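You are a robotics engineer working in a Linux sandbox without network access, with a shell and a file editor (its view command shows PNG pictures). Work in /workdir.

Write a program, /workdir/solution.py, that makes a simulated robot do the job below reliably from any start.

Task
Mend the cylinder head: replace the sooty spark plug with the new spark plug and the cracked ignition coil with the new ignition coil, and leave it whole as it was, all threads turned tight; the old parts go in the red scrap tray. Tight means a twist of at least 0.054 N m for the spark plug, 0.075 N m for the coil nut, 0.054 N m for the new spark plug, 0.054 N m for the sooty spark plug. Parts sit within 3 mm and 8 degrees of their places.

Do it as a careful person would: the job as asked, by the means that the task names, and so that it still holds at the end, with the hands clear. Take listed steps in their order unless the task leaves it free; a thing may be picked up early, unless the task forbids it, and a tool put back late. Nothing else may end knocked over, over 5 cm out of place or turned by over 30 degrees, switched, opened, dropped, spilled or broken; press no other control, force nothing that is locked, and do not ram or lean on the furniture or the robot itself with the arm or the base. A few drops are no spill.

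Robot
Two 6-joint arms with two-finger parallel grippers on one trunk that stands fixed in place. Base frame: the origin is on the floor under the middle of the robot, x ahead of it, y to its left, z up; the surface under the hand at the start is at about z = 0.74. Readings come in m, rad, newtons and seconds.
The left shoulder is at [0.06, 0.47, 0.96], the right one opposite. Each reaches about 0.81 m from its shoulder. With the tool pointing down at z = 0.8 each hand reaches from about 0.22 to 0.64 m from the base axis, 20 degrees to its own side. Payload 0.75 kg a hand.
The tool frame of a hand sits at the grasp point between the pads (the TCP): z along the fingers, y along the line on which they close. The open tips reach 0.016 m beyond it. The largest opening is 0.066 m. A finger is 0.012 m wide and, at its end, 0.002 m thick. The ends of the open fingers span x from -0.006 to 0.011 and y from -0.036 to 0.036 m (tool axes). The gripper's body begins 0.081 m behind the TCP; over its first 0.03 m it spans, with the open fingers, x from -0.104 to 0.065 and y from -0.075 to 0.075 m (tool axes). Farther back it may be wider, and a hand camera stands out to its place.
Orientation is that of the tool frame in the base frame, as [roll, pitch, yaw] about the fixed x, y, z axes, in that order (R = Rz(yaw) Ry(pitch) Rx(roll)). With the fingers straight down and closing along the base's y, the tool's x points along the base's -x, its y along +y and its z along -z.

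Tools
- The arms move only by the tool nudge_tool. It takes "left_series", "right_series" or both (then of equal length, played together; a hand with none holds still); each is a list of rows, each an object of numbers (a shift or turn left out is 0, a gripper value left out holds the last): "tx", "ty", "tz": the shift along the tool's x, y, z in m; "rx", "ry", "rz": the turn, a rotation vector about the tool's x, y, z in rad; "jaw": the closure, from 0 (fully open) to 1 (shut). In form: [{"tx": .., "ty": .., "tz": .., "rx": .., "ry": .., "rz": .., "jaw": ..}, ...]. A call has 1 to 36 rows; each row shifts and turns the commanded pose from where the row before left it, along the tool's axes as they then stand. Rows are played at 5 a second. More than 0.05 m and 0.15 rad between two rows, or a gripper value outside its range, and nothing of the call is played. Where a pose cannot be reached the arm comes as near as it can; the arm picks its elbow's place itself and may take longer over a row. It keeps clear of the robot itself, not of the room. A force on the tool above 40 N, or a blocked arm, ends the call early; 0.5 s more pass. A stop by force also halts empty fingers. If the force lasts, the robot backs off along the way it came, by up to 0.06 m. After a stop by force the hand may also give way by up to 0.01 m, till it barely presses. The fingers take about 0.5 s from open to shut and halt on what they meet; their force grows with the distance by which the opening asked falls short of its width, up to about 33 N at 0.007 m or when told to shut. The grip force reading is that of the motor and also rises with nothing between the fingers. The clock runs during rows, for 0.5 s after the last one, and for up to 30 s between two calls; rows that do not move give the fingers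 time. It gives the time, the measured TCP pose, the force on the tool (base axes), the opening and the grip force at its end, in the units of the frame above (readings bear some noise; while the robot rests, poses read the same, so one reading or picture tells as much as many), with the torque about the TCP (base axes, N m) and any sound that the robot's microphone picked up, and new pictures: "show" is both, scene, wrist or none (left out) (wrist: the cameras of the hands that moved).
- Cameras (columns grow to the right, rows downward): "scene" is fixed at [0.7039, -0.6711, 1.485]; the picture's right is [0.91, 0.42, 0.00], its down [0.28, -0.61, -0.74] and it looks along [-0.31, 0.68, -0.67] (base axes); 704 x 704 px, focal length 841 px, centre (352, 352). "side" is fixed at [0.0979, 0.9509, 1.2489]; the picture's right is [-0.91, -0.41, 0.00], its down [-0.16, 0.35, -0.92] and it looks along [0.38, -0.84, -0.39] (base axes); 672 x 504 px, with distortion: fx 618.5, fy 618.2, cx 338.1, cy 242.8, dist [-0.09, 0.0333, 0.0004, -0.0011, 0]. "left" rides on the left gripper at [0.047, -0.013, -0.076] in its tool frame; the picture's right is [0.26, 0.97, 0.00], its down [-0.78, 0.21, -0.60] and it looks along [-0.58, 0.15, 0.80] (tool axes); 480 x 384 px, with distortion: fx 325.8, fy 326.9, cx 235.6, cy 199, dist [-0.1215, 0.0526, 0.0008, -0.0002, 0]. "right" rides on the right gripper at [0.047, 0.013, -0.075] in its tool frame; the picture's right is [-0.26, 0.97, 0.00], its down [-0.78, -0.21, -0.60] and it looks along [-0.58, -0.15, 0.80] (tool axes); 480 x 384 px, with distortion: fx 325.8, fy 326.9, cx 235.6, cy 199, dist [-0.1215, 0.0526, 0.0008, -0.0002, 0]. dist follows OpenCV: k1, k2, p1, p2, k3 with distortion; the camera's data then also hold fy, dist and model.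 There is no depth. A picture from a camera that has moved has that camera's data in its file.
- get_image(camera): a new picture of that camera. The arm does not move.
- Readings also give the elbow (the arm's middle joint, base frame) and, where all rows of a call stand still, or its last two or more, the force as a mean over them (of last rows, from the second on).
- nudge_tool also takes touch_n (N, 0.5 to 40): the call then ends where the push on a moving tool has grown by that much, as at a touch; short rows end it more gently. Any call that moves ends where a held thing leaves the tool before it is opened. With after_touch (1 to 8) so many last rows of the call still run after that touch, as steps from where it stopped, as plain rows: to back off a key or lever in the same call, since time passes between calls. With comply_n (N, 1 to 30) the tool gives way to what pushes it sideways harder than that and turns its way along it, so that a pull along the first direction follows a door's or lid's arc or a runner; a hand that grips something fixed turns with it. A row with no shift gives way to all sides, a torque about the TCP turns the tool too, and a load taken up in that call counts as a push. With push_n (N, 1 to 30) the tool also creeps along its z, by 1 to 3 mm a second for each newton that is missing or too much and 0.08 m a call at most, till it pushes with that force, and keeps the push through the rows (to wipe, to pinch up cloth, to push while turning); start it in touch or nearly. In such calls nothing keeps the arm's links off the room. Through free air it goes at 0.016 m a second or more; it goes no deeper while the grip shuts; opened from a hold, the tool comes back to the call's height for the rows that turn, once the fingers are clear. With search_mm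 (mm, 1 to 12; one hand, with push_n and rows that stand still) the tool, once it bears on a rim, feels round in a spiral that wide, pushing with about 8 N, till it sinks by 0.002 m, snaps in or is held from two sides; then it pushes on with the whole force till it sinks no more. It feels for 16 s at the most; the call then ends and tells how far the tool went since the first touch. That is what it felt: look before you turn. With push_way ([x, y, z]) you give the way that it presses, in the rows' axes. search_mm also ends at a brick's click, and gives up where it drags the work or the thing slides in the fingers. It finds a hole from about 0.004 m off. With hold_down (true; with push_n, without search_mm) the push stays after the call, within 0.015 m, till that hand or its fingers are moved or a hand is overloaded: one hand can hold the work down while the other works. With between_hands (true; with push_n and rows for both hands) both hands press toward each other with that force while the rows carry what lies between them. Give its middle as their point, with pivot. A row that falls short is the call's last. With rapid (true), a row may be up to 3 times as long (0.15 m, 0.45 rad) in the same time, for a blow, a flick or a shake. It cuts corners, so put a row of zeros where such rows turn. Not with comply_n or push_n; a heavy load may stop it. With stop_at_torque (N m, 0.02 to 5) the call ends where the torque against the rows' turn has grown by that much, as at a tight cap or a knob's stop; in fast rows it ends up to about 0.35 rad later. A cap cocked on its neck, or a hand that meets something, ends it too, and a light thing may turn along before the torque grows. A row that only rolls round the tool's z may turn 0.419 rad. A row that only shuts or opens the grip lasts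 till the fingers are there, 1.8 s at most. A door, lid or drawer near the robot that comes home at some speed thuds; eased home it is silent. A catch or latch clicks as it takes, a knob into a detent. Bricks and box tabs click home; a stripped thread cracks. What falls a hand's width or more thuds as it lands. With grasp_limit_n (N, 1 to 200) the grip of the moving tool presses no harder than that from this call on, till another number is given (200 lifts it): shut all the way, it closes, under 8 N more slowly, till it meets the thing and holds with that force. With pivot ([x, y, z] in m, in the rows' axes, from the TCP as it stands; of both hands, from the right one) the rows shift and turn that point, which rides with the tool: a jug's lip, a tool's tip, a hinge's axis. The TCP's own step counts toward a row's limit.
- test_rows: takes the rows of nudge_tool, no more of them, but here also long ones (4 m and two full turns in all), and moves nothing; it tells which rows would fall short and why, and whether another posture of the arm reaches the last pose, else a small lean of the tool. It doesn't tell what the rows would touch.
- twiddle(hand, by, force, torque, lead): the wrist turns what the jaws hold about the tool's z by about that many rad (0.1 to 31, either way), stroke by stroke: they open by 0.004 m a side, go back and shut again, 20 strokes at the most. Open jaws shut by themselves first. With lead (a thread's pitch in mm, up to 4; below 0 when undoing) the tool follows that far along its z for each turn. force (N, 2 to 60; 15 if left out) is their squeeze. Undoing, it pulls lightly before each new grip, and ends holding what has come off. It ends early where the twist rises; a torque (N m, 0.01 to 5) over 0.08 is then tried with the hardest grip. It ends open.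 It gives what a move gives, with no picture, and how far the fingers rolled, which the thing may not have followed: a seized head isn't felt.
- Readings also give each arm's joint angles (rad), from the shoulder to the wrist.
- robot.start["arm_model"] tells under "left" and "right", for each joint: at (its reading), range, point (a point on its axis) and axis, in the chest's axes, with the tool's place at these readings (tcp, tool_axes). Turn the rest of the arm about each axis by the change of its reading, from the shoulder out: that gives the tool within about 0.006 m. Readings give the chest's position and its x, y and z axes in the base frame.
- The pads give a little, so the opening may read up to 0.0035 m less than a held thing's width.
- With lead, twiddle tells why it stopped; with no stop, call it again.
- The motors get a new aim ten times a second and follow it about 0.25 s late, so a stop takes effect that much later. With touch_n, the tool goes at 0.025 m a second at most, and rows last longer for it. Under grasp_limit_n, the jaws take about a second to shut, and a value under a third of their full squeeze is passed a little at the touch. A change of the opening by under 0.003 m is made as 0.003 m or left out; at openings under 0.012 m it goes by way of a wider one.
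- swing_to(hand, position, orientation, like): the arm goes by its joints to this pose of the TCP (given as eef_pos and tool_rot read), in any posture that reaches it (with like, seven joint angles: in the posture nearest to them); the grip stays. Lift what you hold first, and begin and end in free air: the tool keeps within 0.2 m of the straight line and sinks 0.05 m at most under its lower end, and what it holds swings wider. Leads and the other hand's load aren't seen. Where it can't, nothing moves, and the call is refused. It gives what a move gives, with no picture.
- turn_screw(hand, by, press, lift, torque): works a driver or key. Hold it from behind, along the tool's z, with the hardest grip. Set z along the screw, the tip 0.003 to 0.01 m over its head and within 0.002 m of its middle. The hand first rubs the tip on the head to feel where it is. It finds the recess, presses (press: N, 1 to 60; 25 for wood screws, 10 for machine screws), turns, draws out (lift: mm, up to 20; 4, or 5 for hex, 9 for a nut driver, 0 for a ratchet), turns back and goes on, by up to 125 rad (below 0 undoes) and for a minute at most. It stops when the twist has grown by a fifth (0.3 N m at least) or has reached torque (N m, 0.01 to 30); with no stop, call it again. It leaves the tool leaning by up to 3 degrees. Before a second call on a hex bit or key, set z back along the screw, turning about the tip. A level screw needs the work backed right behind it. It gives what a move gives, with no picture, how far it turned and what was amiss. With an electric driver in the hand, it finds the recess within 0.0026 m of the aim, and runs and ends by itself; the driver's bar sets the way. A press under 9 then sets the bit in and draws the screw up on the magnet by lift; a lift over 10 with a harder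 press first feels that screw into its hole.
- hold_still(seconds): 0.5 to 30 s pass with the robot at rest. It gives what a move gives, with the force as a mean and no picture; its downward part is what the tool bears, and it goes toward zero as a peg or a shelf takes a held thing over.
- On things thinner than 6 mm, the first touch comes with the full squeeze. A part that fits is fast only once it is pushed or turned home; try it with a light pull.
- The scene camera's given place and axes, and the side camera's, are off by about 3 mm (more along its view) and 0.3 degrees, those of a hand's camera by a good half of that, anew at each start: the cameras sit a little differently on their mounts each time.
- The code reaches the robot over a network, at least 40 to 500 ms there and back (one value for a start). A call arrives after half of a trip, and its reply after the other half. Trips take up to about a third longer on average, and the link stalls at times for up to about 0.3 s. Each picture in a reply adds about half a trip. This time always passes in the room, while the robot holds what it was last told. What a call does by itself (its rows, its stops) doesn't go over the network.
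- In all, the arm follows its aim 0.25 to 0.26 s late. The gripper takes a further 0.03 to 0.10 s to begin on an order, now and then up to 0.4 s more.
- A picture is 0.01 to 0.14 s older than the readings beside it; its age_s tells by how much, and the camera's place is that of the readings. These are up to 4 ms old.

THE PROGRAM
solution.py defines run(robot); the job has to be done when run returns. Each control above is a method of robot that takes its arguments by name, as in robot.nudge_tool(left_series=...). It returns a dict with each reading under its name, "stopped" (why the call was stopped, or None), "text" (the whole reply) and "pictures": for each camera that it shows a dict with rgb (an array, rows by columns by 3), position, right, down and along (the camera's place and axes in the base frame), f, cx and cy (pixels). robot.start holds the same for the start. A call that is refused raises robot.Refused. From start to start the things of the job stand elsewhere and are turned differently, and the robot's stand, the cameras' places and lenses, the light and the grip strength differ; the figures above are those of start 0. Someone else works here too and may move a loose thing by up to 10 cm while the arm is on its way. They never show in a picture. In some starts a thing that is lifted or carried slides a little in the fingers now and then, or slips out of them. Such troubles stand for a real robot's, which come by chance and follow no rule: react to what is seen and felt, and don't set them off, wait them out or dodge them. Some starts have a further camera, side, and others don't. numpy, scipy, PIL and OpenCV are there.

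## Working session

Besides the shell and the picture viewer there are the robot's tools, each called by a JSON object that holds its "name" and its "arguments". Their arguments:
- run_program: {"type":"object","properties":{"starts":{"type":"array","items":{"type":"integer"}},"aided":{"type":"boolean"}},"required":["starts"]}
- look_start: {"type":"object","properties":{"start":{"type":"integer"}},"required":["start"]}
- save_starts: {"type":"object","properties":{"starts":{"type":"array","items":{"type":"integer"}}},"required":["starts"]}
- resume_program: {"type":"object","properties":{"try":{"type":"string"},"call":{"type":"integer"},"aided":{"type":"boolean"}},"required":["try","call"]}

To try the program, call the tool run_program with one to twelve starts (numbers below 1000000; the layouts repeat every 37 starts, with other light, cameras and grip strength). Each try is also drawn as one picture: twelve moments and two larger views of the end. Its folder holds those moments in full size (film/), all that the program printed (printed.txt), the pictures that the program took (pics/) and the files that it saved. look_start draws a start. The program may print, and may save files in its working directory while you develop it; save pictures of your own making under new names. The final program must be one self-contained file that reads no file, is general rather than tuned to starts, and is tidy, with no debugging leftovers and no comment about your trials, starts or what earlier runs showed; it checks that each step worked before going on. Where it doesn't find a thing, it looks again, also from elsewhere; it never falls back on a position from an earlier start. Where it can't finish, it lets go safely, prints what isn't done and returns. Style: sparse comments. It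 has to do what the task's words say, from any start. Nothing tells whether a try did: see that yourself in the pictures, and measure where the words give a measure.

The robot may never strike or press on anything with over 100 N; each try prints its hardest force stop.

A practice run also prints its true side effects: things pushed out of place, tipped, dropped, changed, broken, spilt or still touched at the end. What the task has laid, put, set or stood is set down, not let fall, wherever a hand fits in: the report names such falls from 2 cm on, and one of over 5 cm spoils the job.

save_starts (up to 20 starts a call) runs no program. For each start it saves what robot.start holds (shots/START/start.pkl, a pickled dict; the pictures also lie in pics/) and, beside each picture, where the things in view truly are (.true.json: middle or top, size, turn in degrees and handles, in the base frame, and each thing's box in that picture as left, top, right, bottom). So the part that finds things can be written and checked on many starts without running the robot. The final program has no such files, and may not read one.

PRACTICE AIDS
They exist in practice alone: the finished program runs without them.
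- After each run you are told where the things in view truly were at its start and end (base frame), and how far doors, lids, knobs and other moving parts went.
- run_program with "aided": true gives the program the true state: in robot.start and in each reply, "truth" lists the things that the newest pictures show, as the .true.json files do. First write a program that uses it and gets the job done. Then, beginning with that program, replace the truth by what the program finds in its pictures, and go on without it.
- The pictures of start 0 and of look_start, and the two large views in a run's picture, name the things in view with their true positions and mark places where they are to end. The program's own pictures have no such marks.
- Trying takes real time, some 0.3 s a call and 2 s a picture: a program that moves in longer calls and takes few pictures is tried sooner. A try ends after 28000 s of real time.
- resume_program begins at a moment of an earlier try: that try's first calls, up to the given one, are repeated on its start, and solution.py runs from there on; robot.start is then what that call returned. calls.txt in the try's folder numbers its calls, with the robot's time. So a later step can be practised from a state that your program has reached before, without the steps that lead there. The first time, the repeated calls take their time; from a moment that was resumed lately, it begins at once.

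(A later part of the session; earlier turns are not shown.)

```bash
cd /workdir; cat src/a_vision.py src/b_models.py
```

```text
import collections
import copy
import itertools

import cv2
import numpy as np
from scipy.linalg import block_diag
from scipy.spatial import ConvexHull
from scipy.spatial.transform import Rotation

MM = 1e-3
DEG = np.pi / 180
X, Y, Z = np.eye(3)
BENCH = (150, 152, 155)
PX, GAIN = 95, 2.5


def frame(at=(0, 0, 0), turn=(0, 0, 0)):
    T = np.eye(4)
    T[:3, :3] = Rotation.from_rotvec(turn).as_matrix() if np.ndim(turn) == 1 else turn
    T[:3, 3] = at
    return T


def inv(T):
    return frame(-T[:3, :3].T @ T[:3, 3], T[:3, :3].T)


def apply(T, points):
    return np.asarray(points) @ T[:3, :3].T + T[:3, 3]


def rotvec(T):
    return Rotation.from_matrix(T[:3, :3]).as_rotvec()


def twist(T):
    return np.r_[T[:3, 3], rotvec(T)]


def length(v):
    return np.linalg.norm(v, axis=-1)


def unit(v):
    return v / (length(v)[..., None] + 1e-12)


class Shape:
    """A rigid thing made of convex solids, each given as (points in mm, colour, weight of its edges)."""

    def __init__(self, solids):
        self.points = np.vstack([s[0] for s in solids]) * MM
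        self.colour = np.array([s[1] for s in solids], float)
        self.weight = np.array([s[2] for s in solids], float)
        self.planes, centres, radii, ends, faces, owner = [], [], [], [], [], []
        first = 0
        for index, solid in enumerate(solids):
            points = np.asarray(solid[0]) * MM
            hull = ConvexHull(points)
            eq = hull.equations
            self.planes.append(np.unique(eq.round(6), axis=0))
            centres.append((points.min(0) + points.max(0)) / 2)
            radii.append(length(points - centres[-1]).max())
            for k in range(3):
                other = hull.neighbors[:, k]
                keep = (other > np.arange(len(eq))) & ((eq[:, :3] * eq[other, :3]).sum(1) < 0.99999)
                ends.append(np.delete(hull.simplices, k, 1)[keep] + first)
                faces.append(np.stack([eq[keep], eq[other[keep]]], 1))
                owner.append(np.full(keep.sum(), index))
            first += len(points)
        self.centres, self.radii = np.array(centres), np.array(radii)
        self.middle = (self.points.min(0) + self.points.max(0)) / 2
        self.ends, self.faces, self.owner = np.vstack(ends), np.vstack(faces), np.concatenate(owner)

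    def cast(self, eye, rays):
        """Distance, solid and face normal where each ray first meets the shape."""
        depth = np.full(len(rays), np.inf)
        solid = np.full(len(rays), -1)
        normal = np.zeros((len(rays), 3))
        offset = self.centres - eye
        near = (offset ** 2).sum(1) - (rays @ offset.T) ** 2 < self.radii ** 2
        for index in np.flatnonzero(near.any(0)):
            rows = np.flatnonzero(near[:, index])
            planes = self.planes[index]
            slope = rays[rows] @ planes[:, :3].T
            t = -(planes[:, :3] @ eye + planes[:, 3]) / np.where(np.abs(slope) < 1e-12, 1e-12, slope)
            entries = np.where(slope <= -1e-12, t, -np.inf)
            enter, leave = entries.max(1), np.where(slope > -1e-12, t, np.inf).min(1)
            hit = (enter < leave) & (enter > 0) & (enter < depth[rows])
            depth[rows[hit]], solid[rows[hit]] = enter[hit], index
            normal[rows[hit]] = planes[entries[hit].argmax(1), :3]
        return depth, solid, normal

    def distance(self, points):
        """About how far points lie from the shape, below zero inside it."""
        return np.min([(points @ planes[:, :3].T + planes[:, 3]).max(1) for planes in self.planes], axis=0)


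class View:
    """A picture with its lens, the camera's pose, and the known things as (shape, pose)."""

    def __init__(self, picture, pose, things):
        self.rgb, self.pose, self.eye, self.things = picture["rgb"], pose, pose[:3, 3], things
        self.smooth = cv2.GaussianBlur(self.rgb.astype(np.float32), (0, 0), 0.7)
        self.focal = np.array([picture["f"], picture.get("fy", picture["f"])], float)
        self.centre = np.array([picture["cx"], picture["cy"]], float)
        self.dist = np.array(picture.get("dist", np.zeros(5)), float)
        self.size = np.array(self.rgb.shape[1::-1])
        self.mix, self.gradient = np.eye(3), None

    def white(self):
        rgb = self.smooth.reshape(-1, 3)
        grey = rgb[(np.ptp(rgb, axis=1) < 0.3 * rgb.max(1)) & (rgb.mean(1) > np.percentile(rgb.mean(1), 50))]
        return np.median(grey, axis=0) if len(grey) else np.full(3, 128, np.float32)

    def hues(self):
        """Hue in degrees, saturation and brightness against the bench, with the colour cast taken out."""
        hsv = cv2.cvtColor(self.smooth / self.white(), cv2.COLOR_RGB2HSV)
        return (hsv[..., 0] + 180) % 360 - 180, hsv[..., 1], hsv[..., 2]

    def coarse(self, place, size):
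        """A copy in which a thing of this size spans few pixels, and colour counts more than shadow."""
        view, white = copy.copy(self), self.white()
        scale = min(PX * length(place - self.eye) / (size * self.focal[0]), 1)
        view.size = (scale * self.size).round().astype(int)
        scale = view.size / self.size
        view.focal, view.centre = scale * self.focal, scale * (self.centre + 0.5) - 0.5
        view.mix, view.gradient = GAIN * np.eye(3) - (GAIN - 1) / 3, None
        small = cv2.resize(self.rgb * (white.mean() / white), tuple(view.size), interpolation=cv2.INTER_AREA)
        view.smooth = cv2.GaussianBlur(small @ view.mix, (0, 0), 0.7).astype(np.float32)
        return view

    def distort(self, xy):
        k1, k2, p1, p2, k3 = self.dist
        x, y = xy[..., 0], xy[..., 1]
        r = x * x + y * y
        gain = 1 + r * (k1 + r * (k2 + r * k3))
        return np.stack([x * gain + 2 * p1 * x * y + p2 * (r + 2 * x * x),
                         y * gain + p1 * (r + 2 * y * y) + 2 * p2 * x * y], -1)

    def pixel(self, points):
        points = (points - self.eye) @ self.pose[:3, :3]
        xy = np.clip(points[..., :2] / np.maximum(points[..., 2:], 1e-3), -3, 3)
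        return self.distort(xy) * self.focal + self.centre

    def ray(self, pixels):
        goal = (np.asarray(pixels) - self.centre) / self.focal
        xy = goal
        for _ in range(6):
            xy = xy + goal - self.distort(xy)
        return unit(np.concatenate([xy, np.ones_like(xy[..., :1])], -1)) @ self.pose[:3, :3].T

    def on_plane(self, pixels, height):
        rays = self.ray(pixels)
        return self.eye + rays * ((height - self.eye[2]) / np.minimum(rays[..., 2], -0.05))[..., None]

    def shows(self, points, margin=3):
        pixels = self.pixel(points)
        return ((points - self.eye) @ self.pose[:3, 2] > 0.02) & ((pixels >= margin) & (pixels <= self.size - 1 - margin)).all(-1)

    def sample(self, pixels):
        grid = pixels.astype(np.float32)
        return cv2.remap(self.smooth, grid[..., 0], grid[..., 1], cv2.INTER_LINEAR, borderMode=cv2.BORDER_REPLICATE)

    def render(self, things, pixels):
        """Distance, thing, solid and rough colour that the models give at these pixels."""
        rays = self.ray(pixels)
        depth = np.full(len(rays), np.inf)
        thing, solid = np.full((2, len(rays)), -1)
        colour = np.tile(np.array(BENCH, float), (len(rays), 1))
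        for index, (shape, pose) in enumerate(things):
            d, s, normal = shape.cast(apply(inv(pose), self.eye), rays @ pose[:3, :3])
            hit = d < depth
            depth[hit], thing[hit], solid[hit] = d[hit], index, s[hit]
            light = 0.65 + 0.35 * np.clip(normal[hit] @ pose[2, :3], -0.3, 1)
            colour[hit] = shape.colour[s[hit]] * light[:, None]
        return depth, thing, solid, colour @ self.mix


class Outline:
    """Points on the edges of a shape that should show in a view, with the change of colour across each."""

    def __init__(self, view, shape, pose, spacing=3.0):
        self.view, self.shape = view, shape
        eye = apply(inv(pose), view.eye)
        front = shape.faces[..., :3] @ eye + shape.faces[..., 3] > 0
        sharp = (shape.faces[:, 0, :3] * shape.faces[:, 1, :3]).sum(1) < 0.4
        edge = np.flatnonzero(((front[:, 0] != front[:, 1]) | (front.all(1) & sharp)) & (shape.weight[shape.owner] > 0))
        a, b = shape.points[shape.ends[edge]].transpose(1, 0, 2)
        span = np.r_[0, np.cumsum(length(unit(a - eye) - unit(b - eye)) * view.focal[0] + 1e-9)]
        marks = np.arange(spacing / 2, span[-1], spacing)
        k = np.searchsorted(span, marks) - 1
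        self.edge, self.tangent = edge[k], unit(b - a)[k]
        self.point = a[k] + ((marks - span[k]) / (span[k + 1] - span[k]))[:, None] * (b - a)[k]
        self.keep(view.shows(apply(pose, self.point)))
        pixel, normal = self.project(pose)
        sides = [view.render([(shape, pose), *view.things], pixel + side * normal) for side in (-1.5, 1.5)]
        owner = shape.owner[self.edge]
        distance = length(self.point - eye)
        own = [(s[1] == 0) & (s[2] == owner) for s in sides]
        clear = [o | (s[0] > distance - 0.004) for o, s in zip(own, sides)]
        self.change = (sides[1][3] - sides[0][3]) / (sides[1][3] + sides[0][3] + 40).mean(1)[:, None]
        seen = (own[0] | own[1]) & clear[0] & clear[1] & (length(self.change) > 0.1)
        for side in (-5, 5):
            seen &= view.render(view.things, pixel + side * normal)[0] > distance - 0.01
        self.change = self.change[seen]
        self.keep(seen)
        self.weight = shape.weight[shape.owner[self.edge]]

    def keep(self, mask):
        self.edge, self.point, self.tangent = self.edge[mask], self.point[mask], self.tangent[mask]

    def project(self, pose):
        pixel = self.view.pixel(apply(pose, self.point))
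        along = unit(self.view.pixel(apply(pose, self.point + 1e-4 * self.tangent)) - pixel)
        return pixel, along[:, ::-1] * [1, -1]

    def response(self, pixel, normal, offsets):
        """How well the picture shows the expected edge at each offset along the normal, from -1 to 1."""
        at = pixel[:, None] + offsets[None, :, None] * normal[:, None]
        along = 0.8 * normal[:, None, ::-1] * [1, -1]
        low, high = (self.view.sample(at + s * normal[:, None] + along) + self.view.sample(at + s * normal[:, None] - along)
                     for s in (-0.75, 0.75))
        step = ((high - low) * unit(self.change)[:, None]).sum(2)
        level = (high + low).mean((1, 2)) + 80
        return step / level[:, None] / np.sqrt(length(self.change))[:, None]

    def match(self, pose, reach):
        """Offsets to the nearest clear edge, how clear it is, and the offsets' derivatives by a twist of the pose."""
        pixel, normal = self.project(pose)
        offsets = np.arange(-reach - 0.5, reach + 0.75, 0.5)
        r = self.response(pixel, normal, offsets)
        peak = (r[:, 1:-1] >= r[:, :-2]) & (r[:, 1:-1] > r[:, 2:])
        liking = np.where(peak, np.tanh(r[:, 1:-1] / 0.2) / (1 + (offsets[1:-1] / (0.7 * reach)) ** 2), 0)
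        rows, k = np.arange(len(r)), liking.argmax(1) + 1
        before, top, after = r[rows, k - 1], r[rows, k], r[rows, k + 1]
        offset = offsets[k] + 0.25 * np.clip((before - after) / np.minimum(before - 2 * top + after, -1e-9), -1, 1)
        strength = np.clip((top - 0.02) / 0.08, 0, 1) * (liking.max(1) > 0)
        moves = np.concatenate([np.broadcast_to(np.eye(3), (len(r), 3, 3)), np.cross(np.eye(3), self.point[:, None])], 1)
        shifted = self.view.pixel(apply(pose, self.point[:, None] + 1e-6 * moves))
        slope = ((shifted - pixel[:, None]) * normal[:, None]).sum(2) / 1e-6
        return offset, strength, slope

    def scores(self, pose, reach):
        """How well the outline meets the picture's edges for each shift in steps of two pixels."""
        view = self.view
        if view.gradient is None:
            soft = cv2.GaussianBlur(view.smooth, (0, 0), 1.0)
            both = np.stack([cv2.Sobel(soft, cv2.CV_32F, *d) for d in ((1, 0), (0, 1))], -1)
            view.gradient = both.reshape(*soft.shape[:2], 6) / (0.6 * soft.mean(2) + 24)[..., None]
            view.gradient = np.pad(view.gradient, ((64, 64), (64, 64), (0, 0)))
        pixel, normal = self.project(pose)
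        wanted = (unit(self.change)[:, :, None] * normal[:, None]).reshape(-1, 6).astype(np.float32)
        span = 2 * reach + 1
        return sum(weight * np.tanh(view.gradient[y:y + span:2, x:x + span:2] @ want)
                   for (x, y), want, weight in zip(pixel.round().astype(int) + 64 - reach, wanted, self.weight / self.weight.sum()))

    def best_shift(self, pose, reach):
        """The pose, swung about the camera to where the outline meets the picture's edges best, and its score."""
        scores, middle, eye = self.scores(pose, reach), self.project(pose)[0].mean(0), self.view.eye
        shift = np.array(np.unravel_index(scores.argmax(), scores.shape)[::-1]) * 2 - reach
        return frame(eye, np.cross(*self.view.ray(np.array([middle, middle + shift])))) @ frame(-eye) @ pose, scores.max()


class Fit:
    """The pose of a shape in some views, from a prior pose and the covariance of a twist about it.
    Its quality is the share of the edges that were found; with bold, they count by their contrast."""

    def __init__(self, views, shape, prior, cov, search=0, reach=5, start=None, bold=False):
        pose = prior if start is None else start
        self.pose, self.cov, self.quality, self.count = pose, cov, 0.0, 0
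        info = np.linalg.inv(cov)
        if search:
            outline = Outline(views[0], shape, pose)
            pose = outline.best_shift(pose, search)[0] if len(outline.point) >= 12 else pose
        for turn, width in enumerate(np.geomspace(reach, 1.5, 9).round(1).clip(1.5).tolist() + [1.5] * 3):
            if turn in (0, 3, 7):
                self.outlines = [Outline(view, shape, pose) for view in views]
                if min(len(outline.point) for outline in self.outlines) < 12:
                    return
            matches = [(*outline.match(pose, round(2 * width) / 2), outline.weight, length(outline.change)) for outline in self.outlines]
            offset, strength, slope, trust, contrast = map(np.concatenate, zip(*matches))
            weight = strength * trust / (1 + (offset / (0.35 * width)) ** 2) / (0.5 * width) ** 2
            hessian = slope.T @ (slope * weight[:, None]) + info
            step = np.linalg.solve(hessian, slope.T @ (weight * offset) - info @ twist(inv(prior) @ pose))
            pose = pose @ frame(step[:3], step[3:])
        self.pose, self.cov, self.count = pose, np.linalg.inv(hessian), len(offset)
        self.quality = np.average((strength > 0.3) & (np.abs(offset) < 0.9), weights=trust * (contrast if bold else 1))


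def likeness(view, shape, pose):
    """From 0 to 1, how far the colours of a picture differ from those of the known things in the way that a shape would make them."""
    corners = view.pixel(apply(pose, shape.points))
    grid = np.stack(np.meshgrid(*[np.arange(low - 8, high + 8, 2) for low, high in zip(corners.min(0), corners.max(0))]), -1)
    seen, pixels = view.sample(grid).reshape(-1, 3), grid.reshape(-1, 2)
    depth, _, _, without = view.render(view.things, pixels)
    front, _, _, colour = view.render([(shape, pose)], pixels)
    own = front < depth
    if not own.any():
        return 0.0
    seen = seen * np.median(without[~own].mean(1) / seen[~own].mean(1).clip(5))
    change = (colour - without)[own]
    share = ((seen - without)[own] * change).sum(1) / (length(change) ** 2 + 1)
    return np.average(np.clip(share / 0.6, 0, 1), weights=length(change) + 1)


def spread(shift, turn):
    """Covariance of a twist from its deviations in mm and degrees."""
    return np.diag(np.r_[np.broadcast_to(shift, 3) * MM, np.broadcast_to(turn, 3) * DEG] ** 2)


def hinged(pose, pivot, cov):
    """Covariance of a pose's twist from that of a pivot which carries it."""
    T = inv(pose) @ pivot
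    lever = np.block([[T[:3, :3], np.cross(T[:3, 3], T[:3, :3].T).T], [np.zeros((3, 3)), T[:3, :3]]])
    return lever @ cov @ lever.T


def blobs(mask, least):
    """Pixel lists of a mask's patches, the largest first."""
    count, labels, stats, _ = cv2.connectedComponentsWithStats(mask.astype(np.uint8))
    order = 1 + np.argsort(-stats[1:, cv2.CC_STAT_AREA])
    return [np.argwhere(labels == k)[:, ::-1].astype(float) for k in order if stats[k, cv2.CC_STAT_AREA] >= least]


def ring(x, y, z, radius, sides=20, phase=0):
    angle = phase * DEG + np.arange(sides) * 2 * np.pi / sides
    return np.c_[x + radius * np.cos(angle), y + radius * np.sin(angle), np.full(sides, z)]


def lathe(x, y, profile, sides=20, phase=0):
    return np.vstack([ring(x, y, z, radius, sides, phase) for z, radius in profile])


def rod(x, y, z0, z1, radius, sides=20, phase=0):
    return lathe(x, y, [(z0, radius), (z1, radius)], sides, phase)


def box(x0, x1, y0, y1, z0, z1):
    return np.array(list(itertools.product((x0, x1), (y0, y1), (z0, z1))), float)


def slab(x0, x1, y0, y1, z0, z1, radius, fillet=0):
    """A box with round upright corners and a fillet round its top."""
    levels = [(z0, 0), (z1 - fillet, 0)]
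    if fillet:
        levels += [(z1 - 0.5 * fillet, 0.134 * fillet), (z1 - 0.134 * fillet, 0.5 * fillet), (z1, 0.98 * fillet)]
    corners = [(x1 - radius, y1 - radius), (x0 + radius, y1 - radius), (x0 + radius, y0 + radius), (x1 - radius, y0 + radius)]
    return np.vstack([ring(x, y, z, radius - inset, 12, 90 * k)[:4] for z, inset in levels for k, (x, y) in enumerate(corners)])


def placed(solids, pose):
    return [(apply(pose, points * MM) / MM, colour, weight) for points, colour, weight in solids]


# The work frame has its origin on the bench under the faulty plug, x towards the valve cover and y along the head.
ALLOY, BRASS, BLACK, BROWN = (175, 175, 172), (190, 165, 80), (45, 45, 48), (160, 90, 55)
EAR_ANGLE = np.arctan2(-22, -31)
EAR = np.array([38, 0, -23]) * MM
PLUG_SEAT = frame((0, 0, 58 * MM))
COIL_SEAT = frame((0, 0, 164 * MM), EAR_ANGLE * Z)
NUT_SEAT = COIL_SEAT @ frame(EAR)
STUD_TOP = 148 * MM
PLUG_IN_BLOCK = frame((0, 36.3 * MM, 5 * MM))
COIL_IN_BLOCK = frame((0, -28 * MM, 72 * MM), EAR_ANGLE * Z)
BLOCK_HALF, TRAY_HALF = np.array([30, 65]) * MM, np.array([75, 100]) * MM
TRAY_FLOOR, TRAY_RIM = 4 * MM, 30 * MM
LEVELS = np.array([0, 3.5, 28, 68.2, 72.7, 113.5]) * MM
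FINGERTIP = 15.6 * MM


def coil_solids(new=True):
    """Origin in the middle of the top, the ear along x."""
    colour = BLACK if new else BROWN
    return [(slab(-17.7, 17.7, -15.1, 15.1, -27.3, 0, 3, 3), colour, 1),
            (np.vstack([rod(38, 0, -27, -23, 10), box(16, 17, -10, 10, -27, -23)]), colour, 1),
            (rod(38, 0, -27.2, -22.8, 7.1), (170, 170, 175), 1),
            (slab(-31.2, -16, -9.6, 9.6, -18, -7.6, 1.5), (85, 88, 97), 1),
            (lathe(0, 0, [(-66.3, 11.2), (-27, 10)]), (35, 35, 38) if new else (75, 58, 46), 1)]


def nut_solids(sides=6):
    """Origin in the middle of the flange's underside. More sides stand for a nut whose turn is not known."""
    return [(lathe(0, 0, [(0, 8.5), (1.4, 8.5), (2.8, 6.4)]), BRASS, 1),
            (rod(0, 0, 2, 10.4, 7.1 if sides == 6 else 6.7, sides), BRASS, 1 if sides == 6 else 0.3),
            (rod(0, 0, 5, 10.5, 4.7), (95, 80, 35), 1)]


def plug_solids(new=True):
    """Origin at the tip."""
    tip, steel, china = ((130,) * 3, (140,) * 3, (225, 225, 220)) if new else ((30, 28, 26), (115, 70, 35), (195, 175, 140))
    pieces = [(0, 3, 2, tip, 0), (2.5, 12, 5.6, tip, 0.4), (12, 22.5, 7.2, steel, 0.4), (22, 30.5, 7.6, steel, 0.2), (30, 32.3, 6.2, steel, 0.4),
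              (63, 69, 2.9, china if new else steel, 0), (69, 70.8, 3, (60, 60, 60), 0), (70, 71.6, 2.15, steel, 2)]
    insulator = (lathe(0, 0, [(32, 5.3), (49, 5.3), (63.3, 4.75)], 16), china, 1)
    return [insulator] + [(rod(0, 0, z0, z1, radius, 16), colour, weight) for z0, z1, radius, colour, weight in pieces]


def head_solids():
    """The head with the two sound cylinders fitted and the faulty one bare."""
    solids = [(slab(-48.6, 95, -52.7, 216.7, 46, 68.2, 7.8), ALLOY, 0.5),
              (slab(-46, 92, -50, 214, 5, 60, 4), ALLOY, 0),
              (box(-51.2, 96.8, -59.5, 223.5, 0, 9.2), ALLOY, 0.3),
              (slab(28.7, 91, -52.1, 216.1, 68, 72.7, 2.2), BLACK, 1),
              (slab(39, 85.4, -43.4, 207.4, 72, 113.5, 7.8, 7.8), BLACK, 0.7),
              (rod(63.6, 180.9, 113, 120.2, 20.1), (235, 150, 20), 0.3),
              (rod(0, 0, 66, 70, 6.2), (25, 25, 25), 0)]
    for y in (-23.2, 187.2):
        solids += [(box(x, x + 30, y - 17.9, y + 17.9, 0, 3.5), (55, 85, 140), 1) for x in (-80.1, 94)]
        solids += [(rod(-67.8, y, 3, 8.3, 5.3), (190, 190, 200), 0.2)]
    for y in (-41, 41, 123, 205):
        solids += [(rod(4.5, y, 68, 74.1, 7.6, 6, 28), (105, 107, 120), 0.4), (rod(33.8, y, 72, 77.6, 4.2, 6), (130, 115, 55), 0.7)]
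    for y in (0, 82, 164):
        shift = frame((0, y * MM, 0))
        px, py, _ = apply(shift, NUT_SEAT[:3, 3]) / MM
        solids += [(lathe(px, py, [(68.2, 12), (74.3, 7.7)]), (160, 160, 157), 1),
                   (lathe(px, py, [(68, 7.7), (137, 8)]), ALLOY, 1),
                   (rod(px, py, 137, STUD_TOP / MM, 3, 12), (170, 172, 180), 0),
                   (slab(-13.8, 13.8, -19.2, 19.2, 0, 1, 10.4)[:, ::-1] + (-48.8, y, 33.2), (35, 35, 35), 0.7)]
        if y:
            solids += placed(coil_solids(), shift @ COIL_SEAT) + placed(nut_solids(20), shift @ NUT_SEAT)
            solids += [(rod(0, y, 68, 100, 7.4), (150, 150, 155), 0)]
    return solids


def block_solids():
    return [(slab(-30.2, 30.2, -65.4, 65.4, 0, 28, 4.3, 0.8), (200, 155, 95), 1),
            (rod(0, 36.3, 20, 28.1, 9), (70, 45, 20), 0.5), (rod(0, -28, 20, 28.1, 12.6), (70, 45, 20), 0.3)]


def tray_solids():
    boxes = [(-72, 72, -97, 97, 0, 4), (-75, 75, -100, -95, 0, 30), (-75, 75, 95, 100, 0, 30), (-75, -70, -100, 100, 0, 30), (70, 75, -100, 100, 0, 30)]
    return [(box(*sides), (200, 75, 75), 1) for sides in boxes]


def stand_solids():
    """What the robot stands on, in the base frame."""
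    return [(box(-300, 175, -800, 800, 600, 835), BLACK, 0)]


def finger_solids(gap):
    """Both fingers in the tool frame."""
    tip = np.array([(8.9, -0.1, 15.6), (-1.4, -0.1, 15.6), (8.4, 2.2, 15.6), (-1.4, 2.2, 15.6)])
    root = np.array([(24.6, 5.5, -40), (-21.4, 5.5, -40), (19.5, 26.4, -40), (-21.4, 26.4, -40)])
    parts = [(np.vstack([tip, root]), 1), (np.vstack([root, 1.25 * root - 0.25 * tip]), 0),
             (rod(16.6, -53.2, 7.3, 25.1, 12.4)[:, [0, 2, 1]], 0.3), (box(-25, 22, 7.3, 25.1, -85, -54), 0)]
    return [((points + (0, gap / MM / 2, 0)) * (1, side, 1), (25, 25, 25), weight) for side in (-1, 1) for points, weight in parts]


def hand_points(gap):
    """Points on the fingers, the camera, the gripper's body and the wrist, in the tool frame."""
    blades = [solid[0] for solid in finger_solids(gap)[::4]]
    fingers = [points[:4] + share * (points[4:] - points[:4]) for points in blades for share in np.linspace(0, 1.3, 19)]
    body = list(itertools.product(np.linspace(-104, 65, 12), np.linspace(-75, 75, 11), [-81]))
    wrist = lathe(0, 0, [(z, 55) for z in range(-110, -260, -30)], 10)
    return np.vstack([*fingers, ring(47, 0, -68, 28, 10), body, box(-104, 65, -75, 75, -111, -96), wrist]) * MM
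```

```bash
cd /workdir; cat src/c_arm.py
```

```text
class Trouble(Exception):
    """A step that could not be done."""


def downward(at, yaw=0.0, lean=(0, 0, 0)):
    """Tool pose with the fingers down and the hand camera towards the robot at yaw 0, then leant by a rotation vector."""
    return frame(at, (frame(turn=lean) @ frame(turn=yaw * Z))[:3, :3] @ np.diag([-1.0, 1, -1]))


def between(a, b, share):
    step = frame(turn=share * rotvec(inv(a) @ b))
    return frame(a[:3, 3] + share * (b[:3, 3] - a[:3, 3]), (a @ step)[:3, :3])


def raised(pose, height):
    return frame(height * Z) @ pose


def backed(pose, distance):
    return pose @ frame(-distance * Z)


def tilt(pose):
    return np.arccos(np.clip(pose[2, 2], -1, 1))


def lowest(pose, points):
    return apply(pose, points)[:, 2].min()


def outside(points, low, high):
    """Distance of points from a box, below zero inside it."""
    beyond = np.maximum(np.array(low) - points, points - np.array(high))
    return length(beyond.clip(0)) + beyond.max(-1).clip(max=0)


def heading(pose):
    return np.arctan2(pose[1, 0], pose[0, 0])


class Arm:
    """One arm. Its poses are true ones in the work frame, from the readings and what its camera has shown."""

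    STRAY = spread(0.4, 0.12)
    OPEN = 0.066
    USUAL = np.array([0.9, 0.2, 1.35, 0, 1.6, 0])
    STIFFNESS = np.array([60, 165, 125, 20, 55, 10])
    SCATTER = np.array([1, 3, 3, 1.5, 2, 1.5]) * 1e-3

    def __init__(self, robot, side):
        self.robot, self.side = robot, side
        start = robot.start
        model = start["arm_model"][side]
        self.joints = [k for k, (low, high) in enumerate(model["range"]) if high > low]
        chest = frame(start["chest position"], np.transpose(start["chest axes"]))
        self.zero, self.limits = (np.array(model[key])[self.joints] for key in ("at", "range"))
        self.pivots = apply(chest, model["point"])[self.joints]
        self.axes = unit(np.array(model["axis"])[self.joints] @ chest[:3, :3].T)
        self.home = chest @ frame(model["tcp"], Rotation.from_matrix(np.transpose(model["tool_axes"])).as_matrix())
        self.held = self.other = None
        self.read(start)
        # Friction leaves each joint in a band about its command: the band's middle, and its width against the usual one.
        self.aim, self.band = self.q, np.tile([0.0, 1.0], (6, 1))
        self.band_cov = np.array([np.diag([2 * scatter, 0.3]) ** 2 for scatter in self.SCATTER])
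        self.base = np.eye(4)
        picture = start["pictures"][side]
        axes = Rotation.from_matrix(np.transpose([picture[key] for key in ("right", "down", "along")])).as_matrix()
        self.nominal_mount = inv(self.reading) @ frame(picture["position"], axes)
        # Errors of the joints' zeros, the base in the work frame, the camera's mount and the pose of the moment.
        self.errors = np.zeros(24)
        self.cov = block_diag(np.diag(np.array([25, 8, 8, 50, 25, 45]) ** 2 * 1e-6),
                              spread((20, 20, 5), (0.3, 0.3, 4)), spread(2, 0.25), self.STRAY)

    def forward(self, q):
        pose, axes, pivots = np.eye(4), [], []
        for turn, axis, pivot in zip(Rotation.from_rotvec(self.axes * (q - self.zero)[:, None]).as_matrix(), self.axes, self.pivots):
            axes.append(pose[:3, :3] @ axis)
            pivots.append(apply(pose, pivot))
            pose = pose @ frame(pivot - turn @ pivot, turn)
        pose = pose @ self.home
        return pose, np.vstack([np.cross(axes, pose[:3, 3] - pivots).T, np.transpose(axes)])

    def inverse(self, goal, q):
        scale = np.array([1, 1, 1, 0.2, 0.2, 0.2])
        for _ in range(60):
            pose, jacobian = self.forward(q)
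            miss = scale * np.r_[goal[:3, 3] - pose[:3, 3], rotvec(goal @ inv(pose))]
            if length(miss) < 2e-6:
                return q
            jacobian = jacobian * scale[:, None]
            step = np.linalg.solve(jacobian.T @ jacobian + 1e-5 * np.eye(6), jacobian.T @ miss)
            q = np.clip(q + step * min(1, 0.3 / np.abs(step).max()), *self.limits.T)
        return None

    def read(self, reply):
        self.reply = reply
        self.reading = frame(reply[self.side + "_eef_pos"], Rotation.from_euler("xyz", reply[self.side + "_tool_rot"]).as_matrix())
        q = np.array(reply[self.side + "_joint angles"])[self.joints]
        exact = self.inverse(self.reading, q)
        self.q = q if exact is None else exact
        self.gap = reply[self.side + "_finger_gap"]
        self.force = np.array(reply.get(self.side + "_mean force", reply[self.side + "_wrist_force"]))

    def pose_at(self, q, errors):
        return frame(errors[6:9], errors[9:12]) @ self.base @ self.forward(q + errors[:6])[0] @ frame(errors[18:21], errors[21:])

    def mount_at(self, errors):
        return frame(errors[12:15], errors[15:18]) @ self.nominal_mount

    @property
    def pose(self):
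        return self.pose_at(self.q, self.errors)

    @property
    def camera(self):
        return self.pose @ self.mount_at(self.errors)

    def solve(self, goal, q=None):
        """Joint readings that put the tool at a pose, or None where it is out of easy reach."""
        e = self.errors
        q = self.inverse(inv(frame(e[6:9], e[9:12]) @ self.base) @ goal @ inv(frame(e[18:21], e[21:])), (self.q if q is None else q) + e[:6])
        if q is None:
            return None
        q = q - e[:6]
        room = np.array([0.05, 0.05, 0.2, 0.05, 0.05, 0.05])
        return q if ((q > self.limits[:, 0] + room) & (q < self.limits[:, 1] - room)).all() else None

    def posture(self, goal):
        """The arm's usual joint angles for a pose, or None where there are none or the wrist would be nearly straight."""
        q = self.solve(goal, self.USUAL)
        return q if q is not None and q[4] > 0.25 and abs(q[3]) < 1.7 and abs(q[5]) < 2.85 else None

    def reaches(self, *goals):
        """Whether the arm can take these poses, and come to the last of them from the height at which it travels."""
        return all(self.posture(goal) is not None for goal in (*goals, raised(goals[-1], max(0.25 - goals[-1][2, 3], 0))))

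    def learn(self, pose_of, view, shape, least=0.45, **options):
        """Fit a shape whose pose in the camera's frame depends on the errors, and refine them by it."""
        prior = pose_of(self.errors)
        slope = np.array([twist(inv(prior) @ pose_of(self.errors + 1e-6 * e)) for e in np.eye(24)]).T / 1e-6
        cov = slope @ self.cov @ slope.T + spread(0.05, 0.02)
        fit = Fit([view], shape, view.pose @ prior, cov, **options)
        if fit.quality >= least:
            gain = self.cov @ slope.T @ np.linalg.inv(cov)
            for _ in range(3):
                self.errors = self.errors + gain @ twist(inv(view.pose @ pose_of(self.errors)) @ fit.pose)
            self.cov = self.cov - gain @ (cov - fit.cov) @ gain.T
        return fit

    def send(self, rows, aim, **options):
        """Play rows that take the joints' commands to these angles. False if stopped early."""
        before = self.pose
        try:
            reply = self.robot.nudge_tool(**{self.side + "_series": rows}, **options)
        except self.robot.Refused as refusal:
            raise Trouble("a move was refused: %s" % refusal)
        self.read(reply)
        self.other.read(reply)
        free = not reply["stopped"] and "out of reach" not in reply["text"]
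        self.aim = aim if free else self.q
        moved = twist(inv(before) @ self.pose)
        way = length(moved[:3]) + 0.1 * length(moved[3:5]) + 0.02 * abs(moved[5])
        self.band_cov[:, 0, 0] += self.SCATTER ** 2 * (min(0.05 + way / 0.1, 2) + 2 * (not free))
        fade = np.r_[np.ones(18), np.full(6, 0.97 * np.exp(-way / 0.06))]
        self.errors = self.errors * fade
        self.cov = self.cov * np.outer(fade, fade)
        self.cov[18:, 18:] += (1 - fade[-1] ** 2) * self.STRAY
        for arm in (self, self.other):
            if arm.held and arm.gap < 0.002:
                raise Trouble("the %s slipped out of the fingers" % arm.give_up("lost").name)
        return free

    def play(self, q):
        """By how much friction usually keeps each joint behind its command. It grows with the load."""
        lever = np.abs(self.forward(q)[1][2]).clip(0.1)
        return np.array([1.5, 32 * lever[1], 28 * lever[2], 2.5, 4.3, 3]) * 1e-3

    def lead(self, q, way):
        return self.band[:, 0] + way * self.band[:, 1] * self.play(q)

    def opening(self, gap):
        return {"jaw": float(np.clip(1 - gap / self.OPEN, 0, 1))}

    @staticmethod
    def roll(angle, pace=0.415):
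        marks = np.r_[np.arange(0, abs(angle), pace), abs(angle)]
        return [{"rz": float(step)} for step in np.sign(angle) * np.diff(marks)]

    def spin(self, rows, **options):
        """Rows that only roll the hand and work the jaws. False if stopped early."""
        return self.send(rows, self.aim + sum(row.get("rz", 0) for row in rows) * np.eye(6)[5], **options)

    def jaw(self, gap, **options):
        self.spin([self.opening(gap)], **options)

    def path(self, goals, pace, swing=False):
        """Joint angles for each row through these poses, on straight lines or by the joints, slowing at both ends."""
        path, pose = [self.q], self.pose
        for goal in goals:
            change = twist(inv(pose) @ goal)
            first, last = path[-1], self.posture(goal) if swing else path[-1]
            if last is None:
                return None
            count = max(length(change[:3]) / pace, length(change[3:5]) / 0.09, abs(change[5]) / 0.1, np.abs(last - first).max() / 0.08)
            for share in np.linspace(0, 1, int(count) + 2)[1:]:
                share -= 0.04 * np.sin(2 * np.pi * share)
                path.append(first + share * (last - first) if swing else self.solve(between(pose, goal, share), path[-1]))
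                if path[-1] is None or np.abs(path[-1] - path[-2]).max() > 0.4:
                    return None
            pose = goal
        return path

    def command(self, aims, gap=None, **options):
        poses = [self.forward(q)[0] for q in [self.aim, *aims]]
        steps = [twist(inv(a) @ b) for a, b in zip(poses, poses[1:])]
        rows = [{key: float(v) for key, v in zip(("tx", "ty", "tz", "rx", "ry", "rz"), step) if abs(v) > 1e-9} for step in steps]
        if gap is not None:
            rows[0].update(self.opening(gap))
        rapid = any(length(step[:3]) > 0.049 or length(step[3:]) > 0.149 for step in steps)
        return self.send(rows, aims[-1], rapid=bool(rapid), **options)

    def follow(self, path, feel=False, **options):
        """Go through these joint angles, leading each joint by its play. In free air it ends with the commands centred."""
        way, aims = np.zeros(6), []
        for a, b in zip(path, path[1:]):
            way = np.clip(way + (b - a) / 0.001, -1, 1)
            aims.append(b + self.lead(b, way))
        if feel:
            return self.command(aims + [aims[-1]] * 3, **options)
        if not self.command(aims + [aims[-1]] * 2 + [path[-1] + self.lead(path[-1], 0)], **options):
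            return False
        for k in np.flatnonzero(np.abs(way) == 1) if length(self.force) < 7 else ():
            slope = np.array([1, way[k] * self.play(self.q)[k]])
            variance = slope @ self.band_cov[k] @ slope + self.SCATTER[k] ** 2
            gain = self.band_cov[k] @ slope / variance
            self.band[k] += gain * np.clip(path[-1][k] - self.q[k], -3 * variance ** 0.5, 3 * variance ** 0.5)
            self.band_cov[k] -= np.outer(gain, gain) * variance
        return True

    def move(self, *goals, pace=0.03, swing=False, show="none", **options):
        """Go through these poses. False if stopped early."""
        path = self.path(goals, pace, swing)
        if path is None:
            raise Trouble("a pose is out of reach")
        while len(path) > 34:
            if not self.follow(path[:25], **options):
                return False
            path = [self.q] + path[25:]
        return self.follow(path, show=show, **options)

    def miss(self, goal):
        return np.r_[goal[:3, 3] - self.pose[:3, 3], rotvec(goal @ inv(self.pose))]

    def trim(self, goal, across=0.7, along=1.3, ahead=0.0):
        """Bring a point ahead of the TCP within so many mm of its goal, sparing the joints with much play."""
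        limits = np.array([across * MM, across * MM, along * MM, 1.4 * DEG, 1.4 * DEG, DEG])
        wanted = goal @ frame(ahead * Z)

        def miss(q):
            pose = self.pose_at(q, self.errors) @ frame(ahead * Z)
            return np.r_[wanted[:3, 3] - pose[:3, 3], rotvec(wanted @ inv(pose))] / limits

        for _ in range(6):
            now = miss(self.q)
            if np.abs(now).max() < 1:
                return
            slope = np.array([now - miss(self.q + 1e-5 * e) for e in np.eye(6)]).T / 1e-5
            for spared in ([1, 2], [1], [2], []):
                joints = np.delete(np.eye(6), spared, 0)
                step = np.linalg.lstsq(slope @ joints.T, now, rcond=None)[0] @ joints
                if np.abs(now - slope @ step).max() < 0.85:
                    break
            if not self.follow([self.q, self.q + step * min(1, 0.12 / np.abs(step).max())]) or length(self.force) > 9:
                return

    def lower(self, goal, early=0.0, late=0.012):
        """Feel down for a rest in short steps. Returns how far above the pose the tool bears on it, or None."""
        for height in np.arange(early - 0.004, -late - 0.001, -0.003):
            free = self.move(raised(goal, height), pace=0.004, feel=True)
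            above = -self.miss(goal)[2]
            if not free or self.force[2] > 8 or (self.force[2] > 5 and above > height + 0.0015):
                return above
        return None

    def press(self, force):
        """Push straight down with about this force, on what the tool touches."""
        torque = -force * self.forward(self.q)[1][2]
        aim = self.q + self.lead(self.q, np.clip(torque / 0.5, -1, 1)) + torque / self.STIFFNESS
        return self.command([(self.aim + aim) / 2] + [aim] * 4)

    def ease(self):
        self.command([self.q + self.lead(self.q, 0)])

    def torque(self):
        """The torque with which the hand turns its load clockwise."""
        return self.reply[self.side + "_ft_torque"][2]

    def fingers(self):
        return Shape(finger_solids(self.gap)), self.pose

    def bare_view(self, things=()):
        if self.side not in self.reply.get("pictures", {}):
            self.reply = dict(self.reply, pictures=self.robot.get_image(camera=self.side)["pictures"])
        return View(self.reply["pictures"][self.side], self.camera, things)

    def view(self, things=()):
        """What the camera shows now, knowing of the fingers, what they hold, and these things."""
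        held = [(self.held.shape, self.pose @ self.held.pose)] if self.held else []
        return self.bare_view([self.fingers(), *held, *things])

    def see_held(self, things=()):
        """Fit the held part, which may have slid down or swung between the pads."""
        part, hand, pads = self.held, self.pose, frame(0.012 * Z)
        cov = hinged(part.pose, pads, spread((0.6, 0.3, 2.5), (0.3, 1, 0.5)))
        view = self.bare_view([self.fingers(), *things])
        slips = [raised(hand, -slide * MM) for slide in (0, -3, 3, 6, 9, 12, 15)]
        slips += [hand @ pads @ frame(turn=swing * DEG * Y) @ inv(pads) for swing in (5, -5, 10, -10, 17, -17)]
        before, score = part.pose, 0.45
        for handicap, slip in zip([0] + [0.06] * len(slips), slips):
            fit = Fit([view], part.shape, slip @ before, cov, reach=6)
            if fit.quality - handicap > score:
                part.pose, score = inv(hand) @ fit.pose, fit.quality - handicap
            if score > 0.66:
                break

    def footprint(self, mask, dark, half, height, known=None):
        """The likeliest pose of an oblong of one colour on the bench and the share of it that shows; a known pose is favoured."""
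        cell, view = 0.003, self.view()
        xs, ys = (view.eye[k] + np.arange(-150, 151) * cell for k in (0, 1))
        cells = np.stack([*np.meshgrid(xs, ys), np.full((301, 301), height)], -1)
        pixels = np.where(unit(cells - view.eye) @ view.pose[:3, 2:3] > 0.7, view.pixel(cells), -9).astype(np.float32)
        votes = cv2.remap(np.where(mask, 1, np.where(dark, 0, -1)).astype(np.float32), pixels[..., 0], pixels[..., 1], cv2.INTER_LINEAR)

        def stamp(places):
            beyond = outside(places, -half, half)
            return (np.where(beyond < 0, 1, np.where(beyond < 5 * cell, -1, 0)) * cell ** 2 / (4 * half.prod())).astype(np.float32)

        reach = int(length(half) / cell) + 6
        grid = np.stack(np.meshgrid(*[np.arange(-reach, reach + 1) * cell] * 2), -1)
        best, share = known, -1 if known is None else 1.25 * (votes * stamp(apply(inv(known), cells)[..., :2])).sum()
        for yaw in np.arange(-90, 90, 5) * DEG:
            score = cv2.filter2D(votes, -1, stamp(grid @ frame(turn=yaw * Z)[:2, :2]), borderType=cv2.BORDER_CONSTANT)
            row, column = np.unravel_index(score.argmax(), score.shape)
            if score.max() > share:
                best, share = frame((xs[column], ys[row], 0), yaw * Z), score.max()
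        return best, share

    def go(self, *goals, **options):
        if not self.move(*goals, **options):
            raise Trouble("the arm was stopped on its way: %s" % self.reply["stopped"])

    def travel(self, goal, **options):
        """Go to a pose over everything on the bench."""
        pose, body = self.pose, hand_points(self.gap)
        if self.held:
            body = np.vstack([body, apply(self.held.pose, self.held.shape.points)])
        steps = [between(pose, goal, share) for share in np.linspace(0, 1, 20)]
        swept = np.vstack([apply(step, body) - step[2, 3] * Z for step in steps])
        over_head = outside(swept[:, :2], (-0.05, -0.05), (0.095, 0.22)) < 0.05
        height = (np.where(over_head, 0.178, 0.09) - swept[:, 2]).max()
        goals = [raised(p, height - p[2, 3]) for p in (pose, goal) if p[2, 3] < height - 0.003] + [goal]
        path = self.path(goals, 0.03)
        if path is None or path[-1][4] < 0:
            start, end = (raised(p, max(0.19 - swept[:, 2].min() - p[2, 3], 0)) for p in (pose, goal))
            self.go(start)
            self.go(end, swing=True)
            goals = [goal]
        self.go(*goals, **options)

    def grips(self, width):
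        return -0.0035 < self.gap - width < 0.004

    def hold(self, part):
        self.held, part.pose, part.place = part, inv(self.pose) @ part.pose, "hand"

    def take(self, part, width):
        """Shut the fingers on a part; True where something of its width is between them."""
        self.jaw(0)
        if self.grips(width):
            self.hold(part)
        return self.held is part

    def give_up(self, place):
        part, self.held = self.held, None
        part.pose, part.place = self.pose @ part.pose, place
        return part

    def release(self, place):
        self.give_up(place)
        self.ease()
        self.jaw(self.gap + 0.016)

    def back_off(self):
        """Draw the hand back from whatever it may touch."""
        if not self.held:
            self.jaw(max(self.gap + 0.008, 0.016))
        for goal in (raised(self.pose, 0.04), backed(self.pose, 0.04))[::1 if self.held else -1]:
            if self.path([goal], 0.01):
                return self.go(goal, pace=0.01)

    def calibrate(self):
        """Find how the camera sits on the hand from the fingers' outline at several openings."""
        good = 0
        for gap in (self.OPEN, 0.024, 0.045, self.OPEN):
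            self.jaw(gap, show="wrist")
            fit = self.learn(lambda e: inv(self.mount_at(e)), self.bare_view(), self.fingers()[0], least=0.7, reach=5 if good else 20)
            good += fit.quality >= 0.7
        return good >= 2
```

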